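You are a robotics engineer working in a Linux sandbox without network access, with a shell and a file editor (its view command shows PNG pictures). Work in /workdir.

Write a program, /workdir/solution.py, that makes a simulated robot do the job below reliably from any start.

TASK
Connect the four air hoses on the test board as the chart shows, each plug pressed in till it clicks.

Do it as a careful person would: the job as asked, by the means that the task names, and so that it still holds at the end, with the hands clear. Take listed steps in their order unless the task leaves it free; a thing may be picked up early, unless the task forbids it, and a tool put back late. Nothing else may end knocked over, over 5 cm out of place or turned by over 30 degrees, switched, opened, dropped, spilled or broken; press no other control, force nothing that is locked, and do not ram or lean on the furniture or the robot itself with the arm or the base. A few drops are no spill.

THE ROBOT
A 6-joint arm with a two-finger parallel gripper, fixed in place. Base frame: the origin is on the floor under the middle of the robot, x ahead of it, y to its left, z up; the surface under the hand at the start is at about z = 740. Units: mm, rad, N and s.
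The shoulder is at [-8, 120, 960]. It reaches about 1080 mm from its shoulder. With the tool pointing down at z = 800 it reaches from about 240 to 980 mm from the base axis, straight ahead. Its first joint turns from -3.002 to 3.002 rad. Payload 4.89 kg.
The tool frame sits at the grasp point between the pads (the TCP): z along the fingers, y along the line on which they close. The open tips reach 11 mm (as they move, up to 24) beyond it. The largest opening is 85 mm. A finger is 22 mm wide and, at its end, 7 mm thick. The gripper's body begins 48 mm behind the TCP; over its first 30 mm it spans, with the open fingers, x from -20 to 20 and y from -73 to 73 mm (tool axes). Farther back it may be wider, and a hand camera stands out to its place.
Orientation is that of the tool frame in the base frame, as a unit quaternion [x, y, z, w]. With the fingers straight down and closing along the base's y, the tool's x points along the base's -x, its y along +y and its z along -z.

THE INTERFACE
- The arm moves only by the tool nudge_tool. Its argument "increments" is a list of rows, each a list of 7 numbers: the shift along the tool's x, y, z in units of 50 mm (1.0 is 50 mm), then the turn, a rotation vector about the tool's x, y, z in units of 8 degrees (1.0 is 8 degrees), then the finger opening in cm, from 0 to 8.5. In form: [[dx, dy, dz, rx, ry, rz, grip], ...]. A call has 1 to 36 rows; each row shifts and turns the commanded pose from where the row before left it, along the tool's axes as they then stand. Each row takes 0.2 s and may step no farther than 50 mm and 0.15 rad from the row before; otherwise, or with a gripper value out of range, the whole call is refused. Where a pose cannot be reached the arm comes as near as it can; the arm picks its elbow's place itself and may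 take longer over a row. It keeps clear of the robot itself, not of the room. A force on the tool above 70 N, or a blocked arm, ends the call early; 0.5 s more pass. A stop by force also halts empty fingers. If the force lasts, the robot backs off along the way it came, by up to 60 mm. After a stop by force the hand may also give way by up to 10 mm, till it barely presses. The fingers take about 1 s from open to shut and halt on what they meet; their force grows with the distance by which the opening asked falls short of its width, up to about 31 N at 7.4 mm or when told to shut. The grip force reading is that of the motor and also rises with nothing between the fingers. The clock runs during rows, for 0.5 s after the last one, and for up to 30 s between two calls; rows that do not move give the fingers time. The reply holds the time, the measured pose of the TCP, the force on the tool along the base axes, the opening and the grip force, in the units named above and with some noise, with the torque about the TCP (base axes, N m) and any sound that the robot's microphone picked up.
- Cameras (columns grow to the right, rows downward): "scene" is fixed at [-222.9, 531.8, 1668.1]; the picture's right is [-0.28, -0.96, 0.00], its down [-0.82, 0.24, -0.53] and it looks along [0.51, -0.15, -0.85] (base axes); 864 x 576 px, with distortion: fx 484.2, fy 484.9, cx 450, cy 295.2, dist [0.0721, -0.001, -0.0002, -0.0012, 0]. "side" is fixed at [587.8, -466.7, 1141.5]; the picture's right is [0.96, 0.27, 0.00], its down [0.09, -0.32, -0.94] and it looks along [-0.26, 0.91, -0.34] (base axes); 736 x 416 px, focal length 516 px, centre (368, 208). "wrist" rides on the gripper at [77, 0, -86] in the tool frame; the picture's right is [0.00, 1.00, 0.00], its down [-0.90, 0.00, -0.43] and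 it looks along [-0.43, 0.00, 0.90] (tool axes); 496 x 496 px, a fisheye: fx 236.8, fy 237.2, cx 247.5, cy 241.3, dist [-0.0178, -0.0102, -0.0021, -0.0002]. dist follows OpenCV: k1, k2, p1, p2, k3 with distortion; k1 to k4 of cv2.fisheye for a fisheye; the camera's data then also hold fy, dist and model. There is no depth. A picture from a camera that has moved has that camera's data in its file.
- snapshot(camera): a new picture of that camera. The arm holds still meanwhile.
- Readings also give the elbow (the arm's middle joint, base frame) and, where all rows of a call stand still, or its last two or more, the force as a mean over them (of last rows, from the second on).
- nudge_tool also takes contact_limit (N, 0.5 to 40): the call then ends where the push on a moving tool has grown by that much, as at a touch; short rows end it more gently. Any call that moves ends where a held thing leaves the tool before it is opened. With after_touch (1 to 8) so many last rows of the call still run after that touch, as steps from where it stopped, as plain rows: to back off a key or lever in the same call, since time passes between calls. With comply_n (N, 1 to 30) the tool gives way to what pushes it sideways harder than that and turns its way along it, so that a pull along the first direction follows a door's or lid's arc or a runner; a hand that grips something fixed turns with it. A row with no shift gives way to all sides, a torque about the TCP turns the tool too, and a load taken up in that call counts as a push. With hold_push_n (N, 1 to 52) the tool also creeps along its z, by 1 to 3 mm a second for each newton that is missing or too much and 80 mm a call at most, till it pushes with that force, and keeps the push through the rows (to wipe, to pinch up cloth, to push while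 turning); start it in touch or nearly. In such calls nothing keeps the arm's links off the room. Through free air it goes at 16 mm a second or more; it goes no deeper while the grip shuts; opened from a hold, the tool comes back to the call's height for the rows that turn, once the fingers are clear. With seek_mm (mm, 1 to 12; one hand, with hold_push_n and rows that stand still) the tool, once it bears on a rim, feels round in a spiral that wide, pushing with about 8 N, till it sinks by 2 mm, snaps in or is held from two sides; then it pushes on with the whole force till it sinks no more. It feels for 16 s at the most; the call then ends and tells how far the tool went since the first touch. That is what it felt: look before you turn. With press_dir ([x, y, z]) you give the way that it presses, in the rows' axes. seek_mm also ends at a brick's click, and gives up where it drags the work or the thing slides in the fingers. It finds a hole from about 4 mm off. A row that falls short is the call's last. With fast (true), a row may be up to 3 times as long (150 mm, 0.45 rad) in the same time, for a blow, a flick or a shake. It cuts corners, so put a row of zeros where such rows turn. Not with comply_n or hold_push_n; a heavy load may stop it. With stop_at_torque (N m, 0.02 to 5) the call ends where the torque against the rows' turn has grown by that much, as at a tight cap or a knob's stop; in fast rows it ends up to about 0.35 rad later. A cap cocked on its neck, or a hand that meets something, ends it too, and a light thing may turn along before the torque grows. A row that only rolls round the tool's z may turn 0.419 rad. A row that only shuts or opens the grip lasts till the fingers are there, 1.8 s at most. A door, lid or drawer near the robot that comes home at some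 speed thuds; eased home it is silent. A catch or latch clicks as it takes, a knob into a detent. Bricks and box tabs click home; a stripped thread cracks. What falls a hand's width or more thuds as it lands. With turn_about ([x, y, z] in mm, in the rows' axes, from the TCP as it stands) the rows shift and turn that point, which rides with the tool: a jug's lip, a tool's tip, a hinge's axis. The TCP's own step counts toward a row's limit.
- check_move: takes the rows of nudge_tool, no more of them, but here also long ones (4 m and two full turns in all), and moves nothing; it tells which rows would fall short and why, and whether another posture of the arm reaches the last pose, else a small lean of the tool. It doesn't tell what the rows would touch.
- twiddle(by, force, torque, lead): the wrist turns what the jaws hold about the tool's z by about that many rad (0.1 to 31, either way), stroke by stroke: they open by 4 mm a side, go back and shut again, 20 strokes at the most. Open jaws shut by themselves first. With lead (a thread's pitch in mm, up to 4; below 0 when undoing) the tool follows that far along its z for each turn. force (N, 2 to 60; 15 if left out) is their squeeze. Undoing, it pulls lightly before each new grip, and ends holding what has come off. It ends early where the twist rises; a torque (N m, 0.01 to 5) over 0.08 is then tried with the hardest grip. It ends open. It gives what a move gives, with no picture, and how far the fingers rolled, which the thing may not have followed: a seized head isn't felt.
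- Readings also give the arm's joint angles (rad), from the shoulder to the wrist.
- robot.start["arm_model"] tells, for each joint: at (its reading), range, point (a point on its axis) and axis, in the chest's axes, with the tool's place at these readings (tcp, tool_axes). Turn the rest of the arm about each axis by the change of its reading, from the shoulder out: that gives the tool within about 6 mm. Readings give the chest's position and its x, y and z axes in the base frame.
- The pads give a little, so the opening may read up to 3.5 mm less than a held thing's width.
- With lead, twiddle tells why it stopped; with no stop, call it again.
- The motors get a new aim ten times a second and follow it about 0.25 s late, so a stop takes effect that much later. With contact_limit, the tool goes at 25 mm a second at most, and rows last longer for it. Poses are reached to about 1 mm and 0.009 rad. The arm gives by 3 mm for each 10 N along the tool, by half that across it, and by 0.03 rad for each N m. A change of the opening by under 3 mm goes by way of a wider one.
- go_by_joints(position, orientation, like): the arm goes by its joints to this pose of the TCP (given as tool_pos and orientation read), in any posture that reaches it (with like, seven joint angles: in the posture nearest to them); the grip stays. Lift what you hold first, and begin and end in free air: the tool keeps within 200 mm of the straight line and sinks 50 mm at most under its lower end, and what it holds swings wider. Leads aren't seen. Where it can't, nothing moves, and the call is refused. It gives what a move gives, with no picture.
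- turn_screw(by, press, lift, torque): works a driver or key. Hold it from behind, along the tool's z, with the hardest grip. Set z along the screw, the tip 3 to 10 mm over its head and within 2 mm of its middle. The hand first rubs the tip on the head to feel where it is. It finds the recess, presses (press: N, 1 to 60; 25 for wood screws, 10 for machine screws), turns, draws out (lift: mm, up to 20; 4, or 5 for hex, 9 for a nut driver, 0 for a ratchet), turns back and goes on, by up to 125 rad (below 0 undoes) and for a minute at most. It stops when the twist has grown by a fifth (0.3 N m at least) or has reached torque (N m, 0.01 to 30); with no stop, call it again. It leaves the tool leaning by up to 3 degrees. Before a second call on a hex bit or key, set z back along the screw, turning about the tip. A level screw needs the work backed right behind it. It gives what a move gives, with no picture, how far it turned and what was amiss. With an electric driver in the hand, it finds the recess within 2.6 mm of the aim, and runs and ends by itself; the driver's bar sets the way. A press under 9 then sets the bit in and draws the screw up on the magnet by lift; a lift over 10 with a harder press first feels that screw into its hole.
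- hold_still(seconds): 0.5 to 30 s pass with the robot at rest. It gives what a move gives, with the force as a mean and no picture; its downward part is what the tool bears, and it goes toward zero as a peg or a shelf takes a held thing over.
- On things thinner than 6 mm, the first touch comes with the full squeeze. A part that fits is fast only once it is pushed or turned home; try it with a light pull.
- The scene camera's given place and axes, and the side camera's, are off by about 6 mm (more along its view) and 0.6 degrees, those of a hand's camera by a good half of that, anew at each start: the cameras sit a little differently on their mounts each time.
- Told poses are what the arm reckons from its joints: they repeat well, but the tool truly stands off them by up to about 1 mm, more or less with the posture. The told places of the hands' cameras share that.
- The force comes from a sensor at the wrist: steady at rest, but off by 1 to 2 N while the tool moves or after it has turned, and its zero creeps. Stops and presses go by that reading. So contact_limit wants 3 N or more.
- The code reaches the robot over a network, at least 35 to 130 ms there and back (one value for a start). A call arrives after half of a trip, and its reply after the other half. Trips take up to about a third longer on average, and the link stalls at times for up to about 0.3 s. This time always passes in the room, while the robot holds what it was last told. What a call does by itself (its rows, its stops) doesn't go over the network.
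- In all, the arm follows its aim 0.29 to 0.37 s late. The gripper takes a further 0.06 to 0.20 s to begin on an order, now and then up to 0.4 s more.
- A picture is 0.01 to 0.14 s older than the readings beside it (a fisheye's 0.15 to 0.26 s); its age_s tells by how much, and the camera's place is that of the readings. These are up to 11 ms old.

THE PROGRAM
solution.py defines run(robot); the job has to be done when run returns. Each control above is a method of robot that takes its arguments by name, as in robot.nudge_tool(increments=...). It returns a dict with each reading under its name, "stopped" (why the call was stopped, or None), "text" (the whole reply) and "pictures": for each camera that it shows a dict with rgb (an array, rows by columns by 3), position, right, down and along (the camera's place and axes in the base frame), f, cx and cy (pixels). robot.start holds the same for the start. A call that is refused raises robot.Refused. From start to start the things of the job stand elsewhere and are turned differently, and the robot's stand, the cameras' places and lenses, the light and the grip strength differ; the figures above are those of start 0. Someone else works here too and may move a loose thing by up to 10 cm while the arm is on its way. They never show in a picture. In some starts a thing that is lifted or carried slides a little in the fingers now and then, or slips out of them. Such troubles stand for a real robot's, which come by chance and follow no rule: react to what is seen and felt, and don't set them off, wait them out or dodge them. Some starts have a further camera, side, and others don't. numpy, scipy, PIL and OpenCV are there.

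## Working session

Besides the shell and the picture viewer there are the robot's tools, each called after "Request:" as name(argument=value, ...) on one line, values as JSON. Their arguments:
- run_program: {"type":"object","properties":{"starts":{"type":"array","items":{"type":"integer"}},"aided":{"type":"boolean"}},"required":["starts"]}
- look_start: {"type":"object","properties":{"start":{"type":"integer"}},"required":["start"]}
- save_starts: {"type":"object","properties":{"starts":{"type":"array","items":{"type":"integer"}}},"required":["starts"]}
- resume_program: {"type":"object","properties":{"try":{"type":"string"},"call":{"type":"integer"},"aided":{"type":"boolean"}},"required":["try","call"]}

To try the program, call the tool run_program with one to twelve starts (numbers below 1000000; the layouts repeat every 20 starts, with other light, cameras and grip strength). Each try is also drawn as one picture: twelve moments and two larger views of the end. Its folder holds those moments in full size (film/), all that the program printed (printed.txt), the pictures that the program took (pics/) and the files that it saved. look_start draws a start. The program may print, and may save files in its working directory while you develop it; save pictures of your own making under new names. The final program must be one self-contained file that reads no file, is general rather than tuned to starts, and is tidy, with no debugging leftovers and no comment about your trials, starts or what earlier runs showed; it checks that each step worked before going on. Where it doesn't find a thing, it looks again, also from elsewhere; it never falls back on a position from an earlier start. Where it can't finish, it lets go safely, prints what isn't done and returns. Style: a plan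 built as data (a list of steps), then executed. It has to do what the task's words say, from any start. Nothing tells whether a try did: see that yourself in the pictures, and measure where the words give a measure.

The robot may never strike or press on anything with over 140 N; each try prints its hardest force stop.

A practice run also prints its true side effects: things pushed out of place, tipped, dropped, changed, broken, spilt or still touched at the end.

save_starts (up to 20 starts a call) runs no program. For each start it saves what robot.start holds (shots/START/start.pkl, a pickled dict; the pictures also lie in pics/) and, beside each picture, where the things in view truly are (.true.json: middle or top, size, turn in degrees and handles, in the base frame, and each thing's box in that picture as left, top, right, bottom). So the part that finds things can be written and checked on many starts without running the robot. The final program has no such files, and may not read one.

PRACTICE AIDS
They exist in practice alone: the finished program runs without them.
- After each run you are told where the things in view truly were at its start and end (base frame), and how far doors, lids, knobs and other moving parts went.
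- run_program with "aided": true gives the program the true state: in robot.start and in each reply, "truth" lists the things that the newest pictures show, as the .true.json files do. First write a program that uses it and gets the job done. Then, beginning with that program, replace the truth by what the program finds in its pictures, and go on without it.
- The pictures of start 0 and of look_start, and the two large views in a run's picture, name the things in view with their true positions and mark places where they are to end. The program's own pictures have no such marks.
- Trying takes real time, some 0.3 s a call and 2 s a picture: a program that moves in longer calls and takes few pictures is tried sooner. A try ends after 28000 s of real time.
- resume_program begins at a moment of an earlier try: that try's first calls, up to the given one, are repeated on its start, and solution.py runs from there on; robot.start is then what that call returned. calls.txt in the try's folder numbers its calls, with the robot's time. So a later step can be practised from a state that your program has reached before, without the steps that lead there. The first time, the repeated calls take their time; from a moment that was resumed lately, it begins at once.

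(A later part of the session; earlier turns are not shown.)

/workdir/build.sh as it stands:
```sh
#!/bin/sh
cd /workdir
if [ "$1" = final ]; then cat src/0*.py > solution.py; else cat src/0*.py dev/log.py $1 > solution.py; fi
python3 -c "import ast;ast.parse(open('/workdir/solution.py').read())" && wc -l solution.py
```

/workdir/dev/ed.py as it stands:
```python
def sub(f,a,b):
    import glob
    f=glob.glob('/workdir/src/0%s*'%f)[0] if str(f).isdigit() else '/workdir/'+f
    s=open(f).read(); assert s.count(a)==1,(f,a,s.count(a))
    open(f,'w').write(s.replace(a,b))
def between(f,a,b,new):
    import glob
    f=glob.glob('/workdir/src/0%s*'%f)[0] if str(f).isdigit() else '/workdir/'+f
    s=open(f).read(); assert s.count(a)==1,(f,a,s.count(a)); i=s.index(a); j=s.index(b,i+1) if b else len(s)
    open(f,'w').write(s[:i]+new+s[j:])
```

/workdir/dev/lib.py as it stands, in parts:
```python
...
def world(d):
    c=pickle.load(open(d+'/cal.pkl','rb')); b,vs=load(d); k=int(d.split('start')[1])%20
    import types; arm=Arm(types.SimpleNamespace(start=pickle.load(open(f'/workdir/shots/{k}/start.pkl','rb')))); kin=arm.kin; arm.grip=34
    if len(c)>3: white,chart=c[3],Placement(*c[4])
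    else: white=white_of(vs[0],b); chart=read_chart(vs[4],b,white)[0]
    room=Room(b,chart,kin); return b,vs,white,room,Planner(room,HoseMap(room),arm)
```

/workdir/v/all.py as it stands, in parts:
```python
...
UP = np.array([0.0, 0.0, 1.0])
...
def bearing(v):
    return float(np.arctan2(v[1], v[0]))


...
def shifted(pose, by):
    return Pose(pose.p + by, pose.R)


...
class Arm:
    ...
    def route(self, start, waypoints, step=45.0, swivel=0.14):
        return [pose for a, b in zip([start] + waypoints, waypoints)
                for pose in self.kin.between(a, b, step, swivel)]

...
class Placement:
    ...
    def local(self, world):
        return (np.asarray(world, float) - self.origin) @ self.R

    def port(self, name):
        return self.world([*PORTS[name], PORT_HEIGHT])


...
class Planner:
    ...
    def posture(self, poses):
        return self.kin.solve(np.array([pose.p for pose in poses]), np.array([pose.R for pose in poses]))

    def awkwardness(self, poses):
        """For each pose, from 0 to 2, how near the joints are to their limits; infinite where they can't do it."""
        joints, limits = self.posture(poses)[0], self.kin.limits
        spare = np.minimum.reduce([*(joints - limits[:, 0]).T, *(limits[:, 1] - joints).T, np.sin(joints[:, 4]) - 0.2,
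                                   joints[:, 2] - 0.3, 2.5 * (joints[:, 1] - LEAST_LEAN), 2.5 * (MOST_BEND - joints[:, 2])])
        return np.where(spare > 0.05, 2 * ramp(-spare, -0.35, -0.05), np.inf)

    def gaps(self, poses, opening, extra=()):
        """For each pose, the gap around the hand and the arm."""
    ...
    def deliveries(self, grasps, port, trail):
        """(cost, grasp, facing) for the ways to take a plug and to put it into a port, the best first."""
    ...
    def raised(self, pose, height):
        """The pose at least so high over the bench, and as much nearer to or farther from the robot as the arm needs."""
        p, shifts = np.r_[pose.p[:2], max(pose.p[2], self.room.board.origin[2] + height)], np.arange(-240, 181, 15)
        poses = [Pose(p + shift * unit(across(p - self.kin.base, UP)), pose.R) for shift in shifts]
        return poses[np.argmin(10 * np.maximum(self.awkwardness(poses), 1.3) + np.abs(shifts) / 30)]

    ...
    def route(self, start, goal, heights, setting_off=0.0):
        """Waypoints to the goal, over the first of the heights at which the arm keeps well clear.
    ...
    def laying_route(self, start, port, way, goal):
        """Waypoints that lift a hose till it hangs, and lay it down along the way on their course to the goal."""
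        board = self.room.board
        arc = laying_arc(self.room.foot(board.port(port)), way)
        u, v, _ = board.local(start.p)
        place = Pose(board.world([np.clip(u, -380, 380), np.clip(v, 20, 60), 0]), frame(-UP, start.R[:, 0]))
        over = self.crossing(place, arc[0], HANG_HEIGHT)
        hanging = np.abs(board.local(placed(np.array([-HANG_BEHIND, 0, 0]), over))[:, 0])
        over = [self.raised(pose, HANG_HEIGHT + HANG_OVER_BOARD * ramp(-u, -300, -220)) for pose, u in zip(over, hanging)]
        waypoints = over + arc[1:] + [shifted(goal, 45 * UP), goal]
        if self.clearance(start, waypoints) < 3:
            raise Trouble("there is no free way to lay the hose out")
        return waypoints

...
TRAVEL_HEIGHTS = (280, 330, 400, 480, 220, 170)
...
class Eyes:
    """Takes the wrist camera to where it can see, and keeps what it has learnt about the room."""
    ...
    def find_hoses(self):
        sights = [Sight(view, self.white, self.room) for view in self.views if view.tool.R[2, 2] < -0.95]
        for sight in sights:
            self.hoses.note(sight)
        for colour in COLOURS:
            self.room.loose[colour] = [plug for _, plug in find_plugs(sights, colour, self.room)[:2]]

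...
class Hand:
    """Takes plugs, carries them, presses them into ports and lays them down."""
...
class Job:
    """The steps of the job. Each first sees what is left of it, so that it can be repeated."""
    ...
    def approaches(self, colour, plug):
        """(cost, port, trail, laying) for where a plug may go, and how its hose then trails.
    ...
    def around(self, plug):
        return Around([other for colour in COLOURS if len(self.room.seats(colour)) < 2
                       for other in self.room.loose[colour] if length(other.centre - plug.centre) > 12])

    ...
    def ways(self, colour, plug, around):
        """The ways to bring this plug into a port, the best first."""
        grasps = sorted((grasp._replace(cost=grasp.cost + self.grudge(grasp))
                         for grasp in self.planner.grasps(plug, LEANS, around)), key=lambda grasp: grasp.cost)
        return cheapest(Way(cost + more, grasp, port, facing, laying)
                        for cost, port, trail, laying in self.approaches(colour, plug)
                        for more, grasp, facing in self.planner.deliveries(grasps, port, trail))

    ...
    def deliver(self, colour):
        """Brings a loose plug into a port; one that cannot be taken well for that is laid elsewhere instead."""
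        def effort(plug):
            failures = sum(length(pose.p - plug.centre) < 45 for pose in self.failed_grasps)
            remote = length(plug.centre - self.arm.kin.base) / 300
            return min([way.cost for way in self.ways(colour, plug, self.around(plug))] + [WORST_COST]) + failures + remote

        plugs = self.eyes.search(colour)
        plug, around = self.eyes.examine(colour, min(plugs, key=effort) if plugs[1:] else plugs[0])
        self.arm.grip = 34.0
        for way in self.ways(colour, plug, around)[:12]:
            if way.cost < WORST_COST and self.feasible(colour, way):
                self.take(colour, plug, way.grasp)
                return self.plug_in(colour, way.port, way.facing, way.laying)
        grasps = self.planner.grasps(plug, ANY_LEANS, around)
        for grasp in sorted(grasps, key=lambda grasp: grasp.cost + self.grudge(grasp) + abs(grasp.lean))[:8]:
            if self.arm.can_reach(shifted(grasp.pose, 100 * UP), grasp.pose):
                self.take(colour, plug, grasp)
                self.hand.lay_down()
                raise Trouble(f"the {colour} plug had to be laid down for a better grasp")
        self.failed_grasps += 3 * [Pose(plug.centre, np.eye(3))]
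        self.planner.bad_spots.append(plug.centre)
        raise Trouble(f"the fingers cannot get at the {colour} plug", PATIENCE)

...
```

```bash
cd /workdir && cat > dev/t16.py <<'EOF'
exec(open('dev/lib.py').read())
PO={'yellow':('PUSH OUT','B'),'blue':('PUSH IN','A'),'green':('CLAMP OPEN','D'),'red':('CLAMP SHUT','C')}
d=sys.argv[1]; c=sys.argv[2]
b,vs,white,room,pl=world(d)
job=Job.__new__(Job); job.arm=pl.arm; job.room=room; job.planner=pl; job.ports=PO; job.failed_grasps=[]
e=job.eyes=Eyes(pl.arm); e.board,e.white,e.room,e.hoses,e.planner,e.views=b,white,room,pl.hoses,pl,vs[:8]; e.find_hoses(); job.hand=Hand(pl.arm,e)
pl.arm.can_reach=lambda *a:True
print(b.values, 'base',b.local(pl.kin.base), {k:[(b.local(p.centre).round(), int(np.degrees(bearing(p.nose@b.R)))) for p in v] for k,v in room.loose.items()})
for p in room.loose[c]:
    print('plug',b.local(p.centre))
    for a in job.approaches(c,p): print('  appr %.1f'%a[0],a[1],None if a[3] is None else b.local(b.port(a[1])+300*a[3])[:2].round())
    for w in job.ways(c,p,job.around(p))[:30]:
        lifted=shifted(w.grasp.pose,40*UP); r='ok'
        try: pl.route(pl.arm.aim,lifted,TRAVEL_HEIGHTS)
        except Trouble as t: r='go '+str(t)
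        try: job.hand.route(lifted,c,w.grasp.held,w.port,w.facing,w.laying)
        except Trouble as t: r+=' route '+str(t)
        print('   %.1f'%w.cost,w.port,None if w.laying is None else b.local(b.port(w.port)+300*w.laying)[:2].round(),'lean',round(np.degrees(w.grasp.lean)),'facing',int(np.degrees(bearing(w.facing@b.R))),r)
EOF
python3 dev/t16.py runs/007_start5 yellow
```

```text
[395.73 282.55 739.35  -0.79] base [ -37.3  -437.22  220.65] {'red': [(array([-370.,  -15.,    7.]), -103), (array([-422.,    8.,    7.]), -110)], 'green': [(array([263.,  30.,   7.]), -117), (array([331.,  17.,   7.]), -114)], 'blue': [(array([363., -48.,   8.]), -81), (array([422., -40.,   8.]), -83)], 'yellow': [(array([-305.,   -0.,    7.]), -69), (array([-245.,   17.,    7.]), -72)]}
plug [-304.92   -0.25    6.77]
  appr 7.2 B [-325.  -52.]
  appr 8.0 B [-329.   26.]
  appr 8.4 PUSH OUT [-416.  -30.]
  appr 8.7 PUSH OUT [-400.  -51.]
   7.9 B [-325.  -52.] lean 50 facing 175 ok route there is no free way to lay the hose out
   7.9 B [-325.  -52.] lean 50 facing 165 ok route there is no free way to lay the hose out
   8.0 B [-325.  -52.] lean 55 facing 175 ok route there is no free way to lay the hose out
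   8.0 B [-325.  -52.] lean 55 facing 165 ok route there is no free way to lay the hose out
   8.1 B [-325.  -52.] lean 45 facing 175 ok route there is no free way to lay the hose out
   8.1 B [-325.  -52.] lean 45 facing 165 ok route there is no free way to lay the hose out
   8.1 B [-325.  -52.] lean 50 facing 175 ok route there is no free way to lay the hose out
   8.1 B [-325.  -52.] lean 60 facing 175 ok route there is no free way to lay the hose out
   8.1 B [-325.  -52.] lean 50 facing 165 ok route there is no free way to lay the hose out
   8.1 B [-325.  -52.] lean 60 facing 165 ok route there is no free way to lay the hose out
   8.3 B [-325.  -52.] lean 55 facing 175 ok route there is no free way to lay the hose out
   8.3 B [-325.  -52.] lean 55 facing 165 ok route there is no free way to lay the hose out
   8.3 B [-325.  -52.] lean 40 facing 155 ok route there is no free way to lay the hose out
   8.3 B [-325.  -52.] lean 45 facing 175 ok route there is no free way to lay the hose out
   8.4 B [-325.  -52.] lean 45 facing 165 ok route there is no free way to lay the hose out
   8.4 B [-325.  -52.] lean 40 facing -164 ok route there is no free way to lay the hose out
   8.5 B [-325.  -52.] lean 60 facing 175 ok route there is no free way to lay the hose out
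   8.5 B [-325.  -52.] lean 60 facing 165 ok route there is no free way to lay the hose out
   8.5 B [-329.   26.] lean 50 facing 155 ok
   8.6 B [-329.   26.] lean 50 facing 165 ok
   8.6 B [-325.  -52.] lean 40 facing 155 ok route there is no free way to lay the hose out
   8.6 B [-325.  -52.] lean 40 facing -164 ok route there is no free way to lay the hose out
   8.7 B [-329.   26.] lean 55 facing 165 ok
   8.8 B [-329.   26.] lean 45 facing 155 ok
   8.8 B [-329.   26.] lean 55 facing 175 ok
   8.8 B [-329.   26.] lean 45 facing 165 ok
   8.8 B [-329.   26.] lean 50 facing 155 ok
   8.8 B [-329.   26.] lean 50 facing 165 ok
   8.8 B [-329.   26.] lean 60 facing 165 ok
   8.9 B [-329.   26.] lean 60 facing 175 ok
plug [-245.39   16.61    7.05]
  appr 7.2 B [-325.  -52.]
  appr 8.0 B [-329.   26.]
  appr 8.4 PUSH OUT [-416.  -30.]
  appr 8.7 PUSH OUT [-400.  -51.]
   7.8 B [-325.  -52.] lean 50 facing 175 ok route there is no free way to lay the hose out
   7.8 B [-325.  -52.] lean 50 facing 165 ok route there is no free way to lay the hose out
   8.0 B [-325.  -52.] lean 55 facing 175 ok route there is no free way to lay the hose out
   8.0 B [-325.  -52.] lean 55 facing 165 ok route there is no free way to lay the hose out
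   8.0 B [-325.  -52.] lean 45 facing 175 ok route there is no free way to lay the hose out
   8.1 B [-325.  -52.] lean 45 facing 165 ok route there is no free way to lay the hose out
   8.1 B [-325.  -52.] lean 50 facing 175 ok route there is no free way to lay the hose out
   8.1 B [-325.  -52.] lean 50 facing 165 ok route there is no free way to lay the hose out
   8.1 B [-325.  -52.] lean 60 facing 175 ok route there is no free way to lay the hose out
   8.1 B [-325.  -52.] lean 60 facing 165 ok route there is no free way to lay the hose out
   8.3 B [-325.  -52.] lean 55 facing 175 ok route there is no free way to lay the hose out
   8.3 B [-325.  -52.] lean 55 facing 165 ok route there is no free way to lay the hose out
   8.3 B [-325.  -52.] lean 40 facing 155 ok route there is no free way to lay the hose out
   8.3 B [-325.  -52.] lean 45 facing 175 ok route there is no free way to lay the hose out
   8.3 B [-325.  -52.] lean 45 facing 165 ok route there is no free way to lay the hose out
   8.4 B [-325.  -52.] lean 40 facing -164 ok route there is no free way to lay the hose out
   8.4 B [-325.  -52.] lean 60 facing 175 ok route there is no free way to lay the hose out
   8.4 B [-325.  -52.] lean 60 facing 165 ok route there is no free way to lay the hose out
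   8.5 B [-329.   26.] lean 50 facing 155 ok
   8.5 B [-329.   26.] lean 50 facing 165 ok
   8.6 B [-325.  -52.] lean 40 facing 155 ok route there is no free way to lay the hose out
   8.6 B [-325.  -52.] lean 40 facing -164 ok route there is no free way to lay the hose out
   8.7 B [-329.   26.] lean 55 facing 165 ok
   8.7 B [-329.   26.] lean 45 facing 155 ok
   8.7 B [-329.   26.] lean 55 facing 175 ok
   8.8 B [-329.   26.] lean 45 facing 165 ok
   8.8 B [-329.   26.] lean 50 facing 155 ok
   8.8 B [-329.   26.] lean 50 facing 165 ok
   8.8 B [-329.   26.] lean 60 facing 165 ok
   8.9 B [-329.   26.] lean 60 facing 175 ok
```

```bash
cd /workdir && cat >> dev/t16.py <<'EOF'
if len(sys.argv)>3:
    w=job.ways(c,p,job.around(p))[0]; lifted=shifted(w.grasp.pose,40*UP)
    old=pl.clearance
    def cl(start,wp):
        poses=pl.arm.route(start,wp,step=25,swivel=0.1); g=pl.gaps(poses,34); a=pl.awkwardness(poses); J=pl.posture(poses)[0]
        for q,gg,aa,j in zip(poses,g,a,J):
            if gg<25 or aa>1.5: print(b.local(q.p).round(),'%.0f %.1f'%(gg,aa),j)
        return old(start,wp)
    pl.clearance=cl
    try: job.hand.route(lifted,c,w.grasp.held,w.port,w.facing,w.laying)
    except Trouble as t: print(t)
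EOF
python3 dev/t16.py runs/007_start5 yellow 1 | sed -n '/^   8.9 B \[-329.   26.\] lean 60 facing 175/,$p' | grep -v lean | tail -30
```

```text
plug [-245.39   16.61    7.05]
  appr 7.2 B [-325.  -52.]
  appr 8.0 B [-329.   26.]
  appr 8.4 PUSH OUT [-416.  -30.]
  appr 8.7 PUSH OUT [-400.  -51.]
[-235.  -36.  373.] 349 1.7 [ 0.94 -0.15  1.79  1.64  1.57 -1.59]
[-212.  -32.  365.] 334 1.9 [ 0.88 -0.17  1.82  1.65  1.57 -1.65]
[-192.  -29.  350.] 315 inf [ 0.84 -0.17  1.86  1.69  1.57 -1.69]
[-173.  -25.  335.] 296 inf [ 0.79 -0.18  1.91  1.73  1.57 -1.74]
[-153.  -22.  320.] 279 inf [ 0.74 -0.18  1.94  1.77  1.57 -1.79]
[-133.  -18.  305.] 262 inf [ 0.69 -0.17  1.98  1.81  1.57 -1.84]
[-114.  -15.  290.] 246 1.9 [ 0.65 -0.16  2.01  1.85  1.57 -1.88]
[-93. -11. 280.] 236 1.7 [ 0.6  -0.15  2.03  1.88  1.57 -1.93]
[-72.  -7. 270.] 226 1.5 [ 0.55 -0.14  2.05  1.91  1.57 -1.98]
there is no free way to lay the hose out
```

```bash
cd /workdir && cat > /tmp/e1.py <<'EOF'
exec(open('/workdir/dev/ed.py').read())
sub(7,'waypoints = over + arc[1:] + [shifted(goal, 45 * UP), goal]','waypoints = over + arc[1:2] + [self.raised(pose, 0) for pose in arc[2:]] + [shifted(goal, 45 * UP), goal]')
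sub(9,'for more, grasp, facing in self.planner.deliveries(grasps, port, trail))','for more, grasp, facing in self.planner.deliveries(grasps, port, trail)[:6])')
sub(9,'for way in self.ways(colour, plug, around)[:12]:','for way in self.ways(colour, plug, around):')
EOF
python3 /tmp/e1.py && python3 dev/t16.py runs/007_start5 yellow | head -20; python3 dev/t16.py runs/012_start7 red | head -40
```

```text
[395.73 282.55 739.35  -0.79] base [ -37.3  -437.22  220.65] {'red': [(array([-370.,  -15.,    7.]), -103), (array([-422.,    8.,    7.]), -110)], 'green': [(array([263.,  30.,   7.]), -117), (array([331.,  17.,   7.]), -114)], 'blue': [(array([363., -48.,   8.]), -81), (array([422., -40.,   8.]), -83)], 'yellow': [(array([-305.,   -0.,    7.]), -69), (array([-245.,   17.,    7.]), -72)]}
plug [-304.92   -0.25    6.77]
  appr 7.2 B [-325.  -52.]
  appr 8.0 B [-329.   26.]
  appr 8.4 PUSH OUT [-416.  -30.]
  appr 8.7 PUSH OUT [-400.  -51.]
   7.9 B [-325.  -52.] lean 50 facing 175 ok
   7.9 B [-325.  -52.] lean 50 facing 165 ok
   8.0 B [-325.  -52.] lean 55 facing 175 ok
   8.0 B [-325.  -52.] lean 55 facing 165 ok
   8.1 B [-325.  -52.] lean 45 facing 175 ok
   8.1 B [-325.  -52.] lean 45 facing 165 ok
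   8.5 B [-329.   26.] lean 50 facing 155 ok
   8.6 B [-329.   26.] lean 50 facing 165 ok
   8.7 B [-329.   26.] lean 55 facing 165 ok
   8.8 B [-329.   26.] lean 45 facing 155 ok
   8.8 B [-329.   26.] lean 55 facing 175 ok
   8.8 B [-329.   26.] lean 45 facing 165 ok
   9.1 PUSH OUT [-416.  -30.] lean 50 facing -164 ok
   9.1 PUSH OUT [-416.  -30.] lean 50 facing -174 ok
[395.63 495.42 739.98  -0.79] base [ 112.9  -587.72  219.92] {'red': [(array([-382.,   34.,    8.]), -89), (array([-442.,   33.,    8.]), -89)], 'green': [(array([ 225., -114.,    7.]), -86), (array([ 285., -110.,    7.]), -86)], 'blue': [(array([452., -53.,   8.]), -91), (array([392., -53.,   8.]), -91)], 'yellow': [(array([-255.,  -92.,    6.]), -116), (array([-201., -119.,    6.]), -116)]}
plug [-382.19   33.62    8.13]
  appr 7.0 C [-269.  -26.]
  appr 7.5 C [-270.    0.]
  appr 12.4 CLAMP SHUT [416. -30.]
  appr 14.1 CLAMP SHUT [400. -51.]
plug [-441.87   33.45    8.4 ]
  appr 7.0 C [-269.  -26.]
  appr 7.5 C [-270.    0.]
  appr 12.4 CLAMP SHUT [416. -30.]
  appr 14.1 CLAMP SHUT [400. -51.]
```

```bash
cd /workdir && ./build.sh && rm -rf dev/src_021 && cp -r src dev/src_021
```

```text
1811 solution.py
```

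Request:
run_program(starts=[21,22,24,25,26,27,28,29,32,34,35,36])

```text
start 21: the program ran to its end; ended at 1328 s after 635 calls; force stops 0; side effects: none; picture: runs/021_start21/film.png
truly, at the start (base frame, mm): blue air hose middle [587.0, 73.0, 743.0]; blue plug middle [518.0, -30.0, 747.0], turned -19.0 degrees; blue plug middle [575.0, -50.0, 747.0], turned -19.0 degrees; yellow air hose middle [152.0, 452.0, 743.0]; yellow plug middle [42.0, 395.0, 747.0], turned -48.0 degrees; yellow plug middle [82.0, 350.0, 747.0], turned -48.0 degrees; red air hose middle [89.0, 672.0, 743.0]; red plug middle [6.0, 581.0, 747.0], turned -28.0 degrees; red plug middle [59.0, 553.0, 747.0], turned -28.0 degrees; green air hose middle [488.0, 164.0, 750.0]; green plug middle [414.0, 67.0, 747.0], turned -22.0 degrees; green plug middle [470.0, 44.0, 747.0], turned -22.0 degrees; seal plate middle [738.0, -207.0, 756.0], turned -45.0 degrees; valve body middle [831.0, -102.0, 752.0], turned -48.0 degrees; seal plate middle [781.0, -251.0, 756.0], turned -45.0 degrees; seal rest middle [781.0, -251.0, 747.0], turned -45.0 degrees
truly, at the end (base frame, mm): blue air hose middle [344.0, 352.0, 820.0]; blue plug middle [373.0, 437.0, 803.0], turned 17.0 degrees; blue plug middle [262.0, 347.0, 804.0], turned -99.0 degrees; yellow air hose middle [256.0, 414.0, 809.0]; yellow plug middle [305.0, 503.0, 804.0], turned 64.0 degrees; yellow plug middle [304.0, 304.0, 803.0], turned 139.0 degrees; red air hose middle [463.0, 208.0, 834.0]; red plug middle [347.0, 262.0, 804.0], turned 171.0 degrees; red plug middle [546.0, 263.0, 803.0], turned -120.0 degrees; green air hose middle [469.0, 254.0, 820.0]; green plug middle [479.0, 330.0, 804.0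], turned 53.0 degrees; green plug middle [389.0, 219.0, 804.0], turned -150.0 degrees; hose chart middle [505.0, 592.0, 873.0], turned -44.0 degrees
connect['yellow', 1]: the yellow plug has slipped out of the fingers
connect['yellow', 2]: the fingers cannot get at the yellow plug
All four hoses are connected.

start 22: the program ran to its end; ended at 1720 s after 888 calls; force stops 0; side effects: none; picture: runs/021_start22/film.png
truly, at the start (base frame, mm): blue air hose middle [652.0, 72.0, 743.0]; blue plug middle [544.0, 13.0, 747.0], turned -47.0 degrees; blue plug middle [584.0, -31.0, 747.0], turned -47.0 degrees; yellow air hose middle [217.0, 479.0, 743.0]; yellow plug middle [173.0, 392.0, 747.0], turned -41.0 degrees; yellow plug middle [219.0, 353.0, 747.0], turned -41.0 degrees; red air hose middle [212.0, 652.0, 743.0]; red plug middle [97.0, 607.0, 747.0], turned -54.0 degrees; red plug middle [132.0, 558.0, 747.0], turned -54.0 degrees; green air hose middle [566.0, 181.0, 743.0]; green plug middle [469.0, 102.0, 747.0], turned -35.0 degrees; green plug middle [519.0, 68.0, 747.0], turned -35.0 degrees
truly, at the end (base frame, mm): blue air hose middle [363.0, 437.0, 823.0]; blue plug middle [443.0, 507.0, 804.0], turned 31.0 degrees; blue plug middle [333.0, 418.0, 803.0], turned -109.0 degrees; yellow air hose middle [416.0, 479.0, 831.0]; yellow plug middle [376.0, 574.0, 804.0], turned -170.0 degrees; yellow plug middle [375.0, 375.0, 804.0], turned 71.0 degrees; red air hose middle [499.0, 361.0, 805.0]; red plug middle [417.0, 332.0, 804.0], turned 40.0 degrees; red plug middle [617.0, 334.0, 804.0], turned -129.0 degrees; green air hose middle [498.0, 381.0, 811.0]; green plug middle [459.0, 290.0, 804.0], turned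 -150.0 degrees; green plug middle [550.0, 401.0, 803.0], turned 129.0 degrees; hose chart middle [678.0, 584.0, 873.0], turned -54.0 degrees
connect['red', 2]: the red plug had to be laid down for a better grasp
connect['blue', 2]: the blue plug sticks in A and does not click
connect['blue', 2]: the blue plug sticks in A and does not click
All four hoses are connected.

start 24: the program ran to its end; ended at 1102 s after 509 calls; force stops 0; side effects: none; picture: runs/021_start24/film.png
truly, at the start (base frame, mm): blue air hose middle [663.0, 170.0, 743.0]; blue plug middle [567.0, 92.0, 747.0], turned -37.0 degrees; blue plug middle [615.0, 57.0, 747.0], turned -37.0 degrees; yellow air hose middle [147.0, 653.0, 743.0]; yellow plug middle [81.0, 548.0, 747.0], turned -18.0 degrees; yellow plug middle [138.0, 529.0, 747.0], turned -18.0 degrees; red air hose middle [163.0, 830.0, 743.0]; red plug middle [42.0, 804.0, 747.0], turned -63.0 degrees; red plug middle [69.0, 750.0, 747.0], turned -63.0 degrees; green air hose middle [544.0, 286.0, 743.0]; green plug middle [419.0, 271.0, 747.0], turned -58.0 degrees; green plug middle [451.0, 221.0, 747.0], turned -58.0 degrees
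truly, at the end (base frame, mm): blue air hose middle [325.0, 597.0, 803.0]; blue plug middle [297.0, 523.0, 804.0], turned 39.0 degrees; blue plug middle [408.0, 613.0, 804.0], turned -99.0 degrees; yellow air hose middle [289.0, 592.0, 817.0]; yellow plug middle [341.0, 680.0, 803.0], turned 90.0 degrees; yellow plug middle [339.0, 481.0, 804.0], turned 110.0 degrees; red air hose middle [507.0, 426.0, 857.0]; red plug middle [581.0, 440.0, 803.0], turned -128.0 degrees; red plug middle [382.0, 438.0, 804.0], turned -31.0 degrees; green air hose middle [497.0, 414.0, 866.0]; green plug middle [424.0, 396.0, 803.0], turned 170.0 degrees; green plug middle [514.0, 507.0, 804.0], turned -180.0 degrees; hose chart middle [665.0, 638.0, 873.0], turned -58.0 degrees
connect['yellow', 2]: the yellow plug had to be laid down for a better grasp
All four hoses are connected.

start 25: the program ran to its end; ended at 1088 s after 509 calls; force stops 0; side effects: none; picture: runs/021_start25/film.png
truly, at the start (base frame, mm): blue air hose middle [713.0, 68.0, 743.0]; blue plug middle [617.0, -10.0, 747.0], turned -36.0 degrees; blue plug middle [665.0, -46.0, 747.0], turned -37.0 degrees; yellow air hose middle [257.0, 590.0, 745.0]; yellow plug middle [179.0, 496.0, 747.0], turned -24.0 degrees; yellow plug middle [233.0, 466.0, 747.0], turned -28.0 degrees; red air hose middle [219.0, 610.0, 743.0]; red plug middle [100.0, 586.0, 747.0], turned -65.0 degrees; red plug middle [121.0, 532.0, 747.0], turned -58.0 degrees; green air hose middle [731.0, 133.0, 744.0]; green plug middle [600.0, 117.0, 747.0], turned -72.0 degrees; green plug middle [640.0, 60.0, 747.0], turned -69.0 degrees
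truly, at the end (base frame, mm): blue air hose middle [378.0, 364.0, 826.0]; blue plug middle [443.0, 436.0, 803.0], turned 30.0 degrees; blue plug middle [332.0, 347.0, 803.0], turned -39.0 degrees; yellow air hose middle [426.0, 405.0, 821.0]; yellow plug middle [376.0, 503.0, 804.0], turned 132.0 degrees; yellow plug middle [375.0, 304.0, 803.0], turned 39.0 degrees; red air hose middle [521.0, 239.0, 808.0]; red plug middle [617.0, 263.0, 804.0], turned 90.0 degrees; red plug middle [417.0, 262.0, 804.0], turned 35.0 degrees; green air hose middle [556.0, 245.0, 816.0]; green plug middle [550.0, 330.0, 804.0], turned -125.0 degrees; green plug middle [460.0, 219.0, 803.0], turned 60.0 degrees; hose chart middle [591.0, 620.0, 873.0], turned -39.0 degrees
connect['red', 2]: the red plug has slipped out of the fingers
All four hoses are connected.

start 26: the program ran to its end; ended at 1037 s after 469 calls; force stops 0; side effects: none; picture: runs/021_start26/film.png
truly, at the start (base frame, mm): blue air hose middle [776.0, 73.0, 744.0]; blue plug middle [671.0, 21.0, 747.0], turned -50.0 degrees; blue plug middle [696.0, -27.0, 747.0], turned -48.0 degrees; yellow air hose middle [344.0, 592.0, 743.0]; yellow plug middle [223.0, 586.0, 747.0], turned -78.0 degrees; yellow plug middle [236.0, 527.0, 747.0], turned -78.0 degrees; red air hose middle [183.0, 622.0, 743.0]; red plug middle [61.0, 599.0, 747.0], turned -65.0 degrees; red plug middle [87.0, 544.0, 747.0], turned -65.0 degrees; green air hose middle [754.0, 149.0, 744.0]; green plug middle [626.0, 139.0, 747.0], turned -73.0 degrees; green plug middle [654.0, 88.0, 747.0], turned -76.0 degrees
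truly, at the end (base frame, mm): blue air hose middle [436.0, 447.0, 817.0]; blue plug middle [514.0, 507.0, 804.0], turned 59.0 degrees; blue plug middle [403.0, 417.0, 803.0], turned -10.0 degrees; yellow air hose middle [498.0, 480.0, 822.0]; yellow plug middle [447.0, 574.0, 804.0], turned 132.0 degrees; yellow plug middle [445.0, 375.0, 803.0], turned 0.0 degrees; red air hose middle [588.0, 388.0, 841.0]; red plug middle [687.0, 333.0, 804.0], turned 0.0 degrees; red plug middle [488.0, 332.0, 804.0], turned 39.0 degrees; green air hose middle [621.0, 311.0, 806.0]; green plug middle [620.0, 401.0, 803.0], turned -150.0 degrees; green plug middle [530.0, 289.0, 804.0], turned 27.0 degrees; hose chart middle [629.0, 643.0, 873.0], turned -46.0 degrees
All four hoses are connected.

start 27: the program ran to its end; ended at 1075 s after 527 calls; force stops 0; side effects: none; picture: runs/021_start27/film.png
truly, at the start (base frame, mm): blue air hose middle [740.0, 241.0, 743.0]; blue plug middle [634.0, 178.0, 747.0], turned -45.0 degrees; blue plug middle [676.0, 136.0, 747.0], turned -45.0 degrees; yellow air hose middle [242.0, 657.0, 743.0]; yellow plug middle [148.0, 609.0, 747.0], turned -72.0 degrees; yellow plug middle [167.0, 552.0, 747.0], turned -72.0 degrees; red air hose middle [211.0, 893.0, 743.0]; red plug middle [105.0, 830.0, 747.0], turned -45.0 degrees; red plug middle [148.0, 788.0, 747.0], turned -45.0 degrees; green air hose middle [574.0, 324.0, 743.0]; green plug middle [473.0, 253.0, 747.0], turned -41.0 degrees; green plug middle [518.0, 214.0, 747.0], turned -41.0 degrees
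truly, at the end (base frame, mm): blue air hose middle [414.0, 570.0, 807.0]; blue plug middle [443.0, 648.0, 803.0], turned 60.0 degrees; blue plug middle [333.0, 559.0, 803.0], turned -31.0 degrees; yellow air hose middle [314.0, 608.0, 820.0]; yellow plug middle [374.0, 516.0, 803.0], turned -41.0 degrees; yellow plug middle [376.0, 716.0, 803.0], turned 70.0 degrees; red air hose middle [522.0, 502.0, 821.0]; red plug middle [417.0, 474.0, 803.0], turned -28.0 degrees; red plug middle [616.0, 475.0, 803.0], turned -122.0 degrees; green air hose middle [502.0, 523.0, 813.0]; green plug middle [460.0, 431.0, 804.0], turned -150.0 degrees; green plug middle [550.0, 542.0, 804.0], turned 113.0 degrees; hose chart middle [637.0, 791.0, 873.0], turned -49.0 degrees
connect['red', 1]: the red plug had to be laid down for a better grasp
All four hoses are connected.

start 28: the program ran to its end; ended at 947 s after 463 calls; force stops 0; side effects: none; picture: runs/021_start28/film.png
truly, at the start (base frame, mm): blue air hose middle [760.0, 159.0, 743.0]; blue plug middle [691.0, 57.0, 747.0], turned -20.0 degrees; blue plug middle [747.0, 36.0, 747.0], turned -20.0 degrees; yellow air hose middle [364.0, 634.0, 743.0]; yellow plug middle [251.0, 584.0, 747.0], turned -52.0 degrees; yellow plug middle [288.0, 537.0, 747.0], turned -52.0 degrees; red air hose middle [233.0, 774.0, 743.0]; red plug middle [139.0, 694.0, 747.0], turned -35.0 degrees; red plug middle [188.0, 659.0, 747.0], turned -35.0 degrees; green air hose middle [734.0, 292.0, 746.0]; green plug middle [654.0, 196.0, 747.0], turned -21.0 degrees; green plug middle [710.0, 175.0, 747.0], turned -21.0 degrees; seal plate middle [879.0, -136.0, 756.0], turned -45.0 degrees
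truly, at the end (base frame, mm): blue air hose middle [429.0, 477.0, 808.0]; blue plug middle [514.0, 507.0, 803.0], turned 30.0 degrees; blue plug middle [403.0, 417.0, 803.0], turned -10.0 degrees; yellow air hose middle [398.0, 494.0, 818.0]; yellow plug middle [445.0, 375.0, 803.0], turned -69.0 degrees; yellow plug middle [447.0, 574.0, 804.0], turned 61.0 degrees; red air hose middle [598.0, 383.0, 823.0]; red plug middle [687.0, 334.0, 804.0], turned 0.0 degrees; red plug middle [488.0, 332.0, 803.0], turned -22.0 degrees; green air hose middle [631.0, 329.0, 817.0]; green plug middle [620.0, 401.0, 803.0], turned -121.0 degrees; green plug middle [530.0, 290.0, 804.0], turned 39.0 degrees; hose chart middle [675.0, 686.0, 873.0], turned -47.0 degrees
All four hoses are connected.

start 29: the program ran to its end; ended at 1166 s after 566 calls; force stops 0; side effects: none; picture: runs/021_start29/film.png
truly, at the start (base frame, mm): blue air hose middle [719.0, 198.0, 743.0]; blue plug middle [596.0, 196.0, 747.0], turned -75.0 degrees; blue plug middle [612.0, 138.0, 747.0], turned -75.0 degrees; yellow air hose middle [195.0, 566.0, 748.0]; yellow plug middle [130.0, 472.0, 747.0], turned -33.0 degrees; yellow plug middle [180.0, 439.0, 747.0], turned -33.0 degrees; red air hose middle [243.0, 702.0, 743.0]; red plug middle [123.0, 689.0, 747.0], turned -74.0 degrees; red plug middle [140.0, 631.0, 747.0], turned -74.0 degrees; green air hose middle [610.0, 246.0, 743.0]; green plug middle [496.0, 215.0, 747.0], turned -68.0 degrees; green plug middle [518.0, 160.0, 747.0], turned -68.0 degrees
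truly, at the end (base frame, mm): blue air hose middle [344.0, 533.0, 810.0]; blue plug middle [372.0, 578.0, 804.0], turned 120.0 degrees; blue plug middle [262.0, 488.0, 803.0], turned 39.0 degrees; yellow air hose middle [248.0, 562.0, 811.0]; yellow plug middle [304.0, 446.0, 803.0], turned 7.0 degrees; yellow plug middle [305.0, 645.0, 804.0], turned 65.0 degrees; red air hose middle [433.0, 443.0, 820.0]; red plug middle [347.0, 403.0, 804.0], turned 41.0 degrees; red plug middle [546.0, 404.0, 803.0], turned -122.0 degrees; green air hose middle [489.0, 380.0, 832.0]; green plug middle [479.0, 472.0, 804.0], turned -151.0 degrees; green plug middle [389.0, 361.0, 803.0], turned -29.0 degrees; hose chart middle [554.0, 669.0, 873.0], turned -50.0 degrees
All four hoses are connected.

start 32: the program ran to its end; ended at 1040 s after 516 calls; force stops 0; side effects: none; picture: runs/021_start32/film.png
truly, at the start (base frame, mm): blue air hose middle [737.0, 216.0, 743.0]; blue plug middle [642.0, 136.0, 747.0], turned -36.0 degrees; blue plug middle [691.0, 101.0, 747.0], turned -36.0 degrees; yellow air hose middle [257.0, 654.0, 743.0]; yellow plug middle [148.0, 597.0, 747.0], turned -48.0 degrees; yellow plug middle [188.0, 552.0, 747.0], turned -48.0 degrees; red air hose middle [114.0, 643.0, 743.0]; red plug middle [18.0, 566.0, 747.0], turned -37.0 degrees; red plug middle [66.0, 530.0, 747.0], turned -37.0 degrees; green air hose middle [569.0, 196.0, 743.0]; green plug middle [450.0, 159.0, 747.0], turned -35.0 degrees; green plug middle [499.0, 125.0, 747.0], turned -35.0 degrees
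truly, at the end (base frame, mm): blue air hose middle [371.0, 495.0, 831.0]; blue plug middle [444.0, 507.0, 803.0], turned 22.0 degrees; blue plug middle [332.0, 417.0, 804.0], turned -19.0 degrees; yellow air hose middle [375.0, 474.0, 885.0]; yellow plug middle [376.0, 574.0, 804.0], turned 70.0 degrees; yellow plug middle [375.0, 375.0, 803.0], turned 98.0 degrees; red air hose middle [510.0, 383.0, 848.0]; red plug middle [616.0, 334.0, 803.0], turned 5.0 degrees; red plug middle [417.0, 332.0, 803.0], turned 39.0 degrees; green air hose middle [478.0, 373.0, 819.0]; green plug middle [460.0, 290.0, 804.0], turned -116.0 degrees; green plug middle [549.0, 401.0, 803.0], turned 101.0 degrees; hose chart middle [539.0, 646.0, 873.0], turned -47.0 degrees
All four hoses are connected.

start 34: the program ran to its end; ended at 1173 s after 568 calls; force stops 0; side effects: none; picture: runs/021_start34/film.png
truly, at the start (base frame, mm): blue air hose middle [753.0, 75.0, 743.0]; blue plug middle [638.0, 30.0, 747.0], turned -54.0 degrees; blue plug middle [673.0, -19.0, 747.0], turned -54.0 degrees; yellow air hose middle [171.0, 594.0, 744.0]; yellow plug middle [110.0, 487.0, 747.0], turned -15.0 degrees; yellow plug middle [168.0, 470.0, 747.0], turned -17.0 degrees; red air hose middle [176.0, 594.0, 745.0]; red plug middle [51.0, 607.0, 747.0], turned -82.0 degrees; red plug middle [64.0, 547.0, 747.0], turned -84.0 degrees; green air hose middle [545.0, 111.0, 743.0]; green plug middle [421.0, 110.0, 747.0], turned -76.0 degrees; green plug middle [436.0, 52.0, 747.0], turned -76.0 degrees; hose chart middle [631.0, 499.0, 873.0], turned -43.0 degrees
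truly, at the end (base frame, mm): blue air hose middle [327.0, 428.0, 808.0]; blue plug middle [408.0, 472.0, 804.0], turned 26.0 degrees; blue plug middle [297.0, 382.0, 803.0], turned -29.0 degrees; yellow air hose middle [311.0, 445.0, 808.0]; yellow plug middle [339.0, 340.0, 803.0], turned 11.0 degrees; yellow plug middle [341.0, 539.0, 804.0], turned -80.0 degrees; red air hose middle [478.0, 279.0, 885.0]; red plug middle [581.0, 299.0, 803.0], turned 100.0 degrees; red plug middle [382.0, 297.0, 803.0], turned 9.0 degrees; green air hose middle [514.0, 272.0, 832.0]; green plug middle [424.0, 255.0, 803.0], turned -150.0 degrees; green plug middle [514.0, 366.0, 804.0], turned -142.0 degrees; hose chart middle [631.0, 499.0, 873.0], turned -43.0 degrees
connect['red', 1]: the red plug had to be laid down for a better grasp
All four hoses are connected.

start 35: the program ran to its end; ended at 1000 s after 476 calls; force stops 0; side effects: none; picture: runs/021_start35/film.png
truly, at the start (base frame, mm): blue air hose middle [644.0, 117.0, 743.0]; blue plug middle [531.0, 69.0, 747.0], turned -53.0 degrees; blue plug middle [567.0, 21.0, 747.0], turned -53.0 degrees; yellow air hose middle [189.0, 585.0, 743.0]; yellow plug middle [75.0, 536.0, 747.0], turned -52.0 degrees; yellow plug middle [112.0, 488.0, 747.0], turned -52.0 degrees; red air hose middle [143.0, 759.0, 743.0]; red plug middle [58.0, 669.0, 747.0], turned -29.0 degrees; red plug middle [110.0, 640.0, 747.0], turned -29.0 degrees; green air hose middle [524.0, 233.0, 743.0]; green plug middle [428.0, 148.0, 747.0], turned -8.0 degrees; green plug middle [488.0, 140.0, 747.0], turned -8.0 degrees
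truly, at the end (base frame, mm): blue air hose middle [323.0, 506.0, 807.0]; blue plug middle [408.0, 542.0, 803.0], turned 30.0 degrees; blue plug middle [296.0, 452.0, 804.0], turned -36.0 degrees; yellow air hose middle [288.0, 525.0, 814.0]; yellow plug middle [340.0, 410.0, 803.0], turned -50.0 degrees; yellow plug middle [341.0, 609.0, 804.0], turned 80.0 degrees; red air hose middle [483.0, 425.0, 845.0]; red plug middle [582.0, 369.0, 804.0], turned 1.0 degrees; red plug middle [382.0, 368.0, 804.0], turned 40.0 degrees; green air hose middle [453.0, 423.0, 811.0]; green plug middle [424.0, 325.0, 803.0], turned -119.0 degrees; green plug middle [514.0, 436.0, 804.0], turned 80.0 degrees; hose chart middle [674.0, 527.0, 873.0], turned -55.0 degrees
All four hoses are connected.

start 36: the program ran to its end; ended at 1221 s after 542 calls; force stops 0; side effects: none; picture: runs/021_start36/film.png
truly, at the start (base frame, mm): blue air hose middle [643.0, 115.0, 743.0]; blue plug middle [550.0, 33.0, 747.0], turned -34.0 degrees; blue plug middle [600.0, -1.0, 747.0], turned -34.0 degrees; yellow air hose middle [83.0, 539.0, 745.0]; yellow plug middle [-16.0, 466.0, 747.0], turned -44.0 degrees; yellow plug middle [22.0, 435.0, 747.0], turned -43.0 degrees; red air hose middle [58.0, 583.0, 743.0]; red plug middle [-63.0, 597.0, 747.0], turned -83.0 degrees; red plug middle [-57.0, 539.0, 747.0], turned -79.0 degrees; green air hose middle [358.0, 174.0, 743.0]; green plug middle [237.0, 170.0, 747.0], turned -33.0 degrees; green plug middle [287.0, 138.0, 747.0], turned -33.0 degrees; valve body middle [761.0, -31.0, 752.0], turned -48.0 degrees; seal plate middle [667.0, -136.0, 756.0], turned -45.0 degrees; valve body middle [814.0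, -84.0, 752.0], turned -41.0 degrees; seal plate middle [711.0, -180.0, 756.0], turned -45.0 degrees
truly, at the end (base frame, mm): blue air hose middle [222.0, 456.0, 821.0]; blue plug middle [302.0, 507.0, 803.0], turned 31.0 degrees; blue plug middle [191.0, 417.0, 804.0], turned -19.0 degrees; yellow air hose middle [216.0, 467.0, 802.0]; yellow plug middle [233.0, 375.0, 804.0], turned 153.0 degrees; yellow plug middle [235.0, 574.0, 804.0], turned 118.0 degrees; red air hose middle [391.0, 269.0, 840.0]; red plug middle [475.0, 334.0, 804.0], turned -161.0 degrees; red plug middle [276.0, 332.0, 804.0], turned -82.0 degrees; green air hose middle [409.0, 314.0, 843.0]; green plug middle [318.0, 290.0, 803.0], turned -169.0 degrees; green plug middle [408.0, 401.0, 803.0], turned -109.0 degrees; hose chart middle [457.0, 623.0, 873.0], turned -55.0 degrees
connect['yellow', 2]: the fingers cannot get at the yellow plug
All four hoses are connected.
```

```bash
cd /workdir && python3 dev/sum.py 021 | grep -v '^$' | cut -c1-900; ls runs/021_start22 | head -20; cat dev/lg.sh
```

```text
021_start21 t1322 | y:OUT {carry thud@40} <carry@40 yellow plug has slipped out of fingers> | y:OUT rim*1 <deliver@121 fingers cannot get at yellow plug> OVER@124 {unplug pop@134} | y:OUT~ | y:B ax4.1 rim*3 | g:D | g:OPEN | r:SHUT~ rim*1 check@447 check@448 check@449 check@450 check@451 check@452 | r:C | b:IN~ rim*1 | b:A | OUT:2.5 
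021_start22 t1714 | y:B | y:OUT | g:D | g:OPEN | r:C~ o15.3 <deliver@318 red plug had to be laid down for a better grasp> | r:SHUT | b:IN~ | b:A {press press   [-100.4  -15.6   78.5] F [-0.7 -0.8 27.1] 16.0@492} {press press   [-100.7  -14.8   78.7] F [-1.4 -1.5 25.5] 16.0@525} {press press   [-102.6  -18.3   77.8] F [ 0.1  1.1 28.3] 16.0@553} <insert@555 blue plug sticks in A and does not click> | b:A {press press   [-100.   -13.9   79.7] F [ 0.  -0.3 26.1] 16.0@714} {press press   [-98.8 -12.4  78.8] F [ 0.7 -2.5 25.7] 16.0@746} {press press   [-102.3  -17.4   78.7] F [ 0.6  0.5 25.3] 16.0@775} {press press   [-102.4  -17.4   78.6] F [ 0.7 -1.9 27.8] 16.0@776} rim*7 <insert@778 blue plug sticks in A and does not click> o13.9 | b:A {press press   [-100.7  -15.3   84.6] F [-0.6  1.4 25.3] 13.9@846} {press press   [-100.9  -15.    84.3] F [-0.1  0.  27.7] 13.9@847} | B:2.5 
021_start24 t1096 | y:OUT o13.9 <deliver@101 yellow plug had to be laid down for a better grasp> | y:B | g:OPEN | g:D | r:C~ | r:SHUT | b:A~ | b:IN | SHUT:-3.0 
021_start25 t1083 | y:B~ | y:OUT | g:OPEN~ rim*1 | g:D | r:C~ | r:SHUT {carry thud@327} <carry@327 red plug has slipped out of fingers> | r:SHUT | b:IN~ | b:A | B:4.5 OUT:3.0 
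021_start26 t1031 | y:B~ | y:OUT | g:OPEN~ | g:D | r:C~ | r:SHUT | b:IN~ | b:A |  
021_start27 t1069 | y:OUT | y:B | g:D | g:OPEN <deliver@267 red plug had to be laid down for a better grasp> | r:C | r:SHUT ax3.3 | b:IN~ rim*1 | b:A | B:-3.0 OPEN:2.5 
021_start28 t942 | y:OUT | y:B | g:OPEN | g:D | r:C~ | r:SHUT | b:IN~ | b:A |  
021_start29 t1161 o14.7 | y:OUT~ ax2.1 | y:B | g:OPEN~ | g:D | r:C~ | r:SHUT | b:A~ rim*7 | b:IN |  
021_start32 t1034 | y:OUT | y:B rim*1 | g:D rim*1 | g:OPEN rim*1 | r:C~ | r:SHUT | b:IN~ | b:A | H IN:-3.0 
021_start34 t1167 | y:B~ rim*1 | y:OUT rim*4 | g:D | g:OPEN <deliver@326 red plug had to be laid down for a better grasp> | r:C~ | r:SHUT | b:IN~ | b:A | OUT:2.5 D:-2.5 SHUT:-3.0 
021_start35 t994 | y:OUT | y:B | g:D | g:OPEN | r:C~ | r:SHUT | b:IN~ o14.4 | b:A |  
021_start36 t1216 | y:OUT~ <deliver@83 fingers cannot get at yellow plug> OVER@86 {unplug pop@97} | y:OUT~ o16.8 | y:B | g:D | g:OPEN | r:SHUT~ o16.8 | r:C rim*2 | b:IN~ | b:A | OUT:3.0 SHUT:-3.0 
cal.pkl
calls.txt
film
film.png
log.txt
pics
printed.txt
s0004_wrist_survey.pkl
s0006_wrist_survey.pkl
s0008_wrist_survey.pkl
s0010_wrist_survey.pkl
s0012_wrist_survey.pkl
s0014_wrist_survey.pkl
s0016_wrist_survey.pkl
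s0018_wrist_survey.pkl
s0021_wrist_search.pkl
s0024_wrist_examine.pkl
s0028_wrist_examine.pkl
s0037_wrist_confirm.pkl
s0050_wrist_insert.pkl
#!/bin/sh
# lg.sh run from to
awk -v a=$2 -v b=$3 '{n=substr($1,2)+0; if(n>=a&&n<=b)print}' /workdir/runs/$1/log.txt | grep -v "connect TROUBLE\|insert TROUBLE\|  truth " | sed -E 's/(TROUBLE[^[]*) [rgby]\[.*/\1/' | cut -c1-${4:-200}
```

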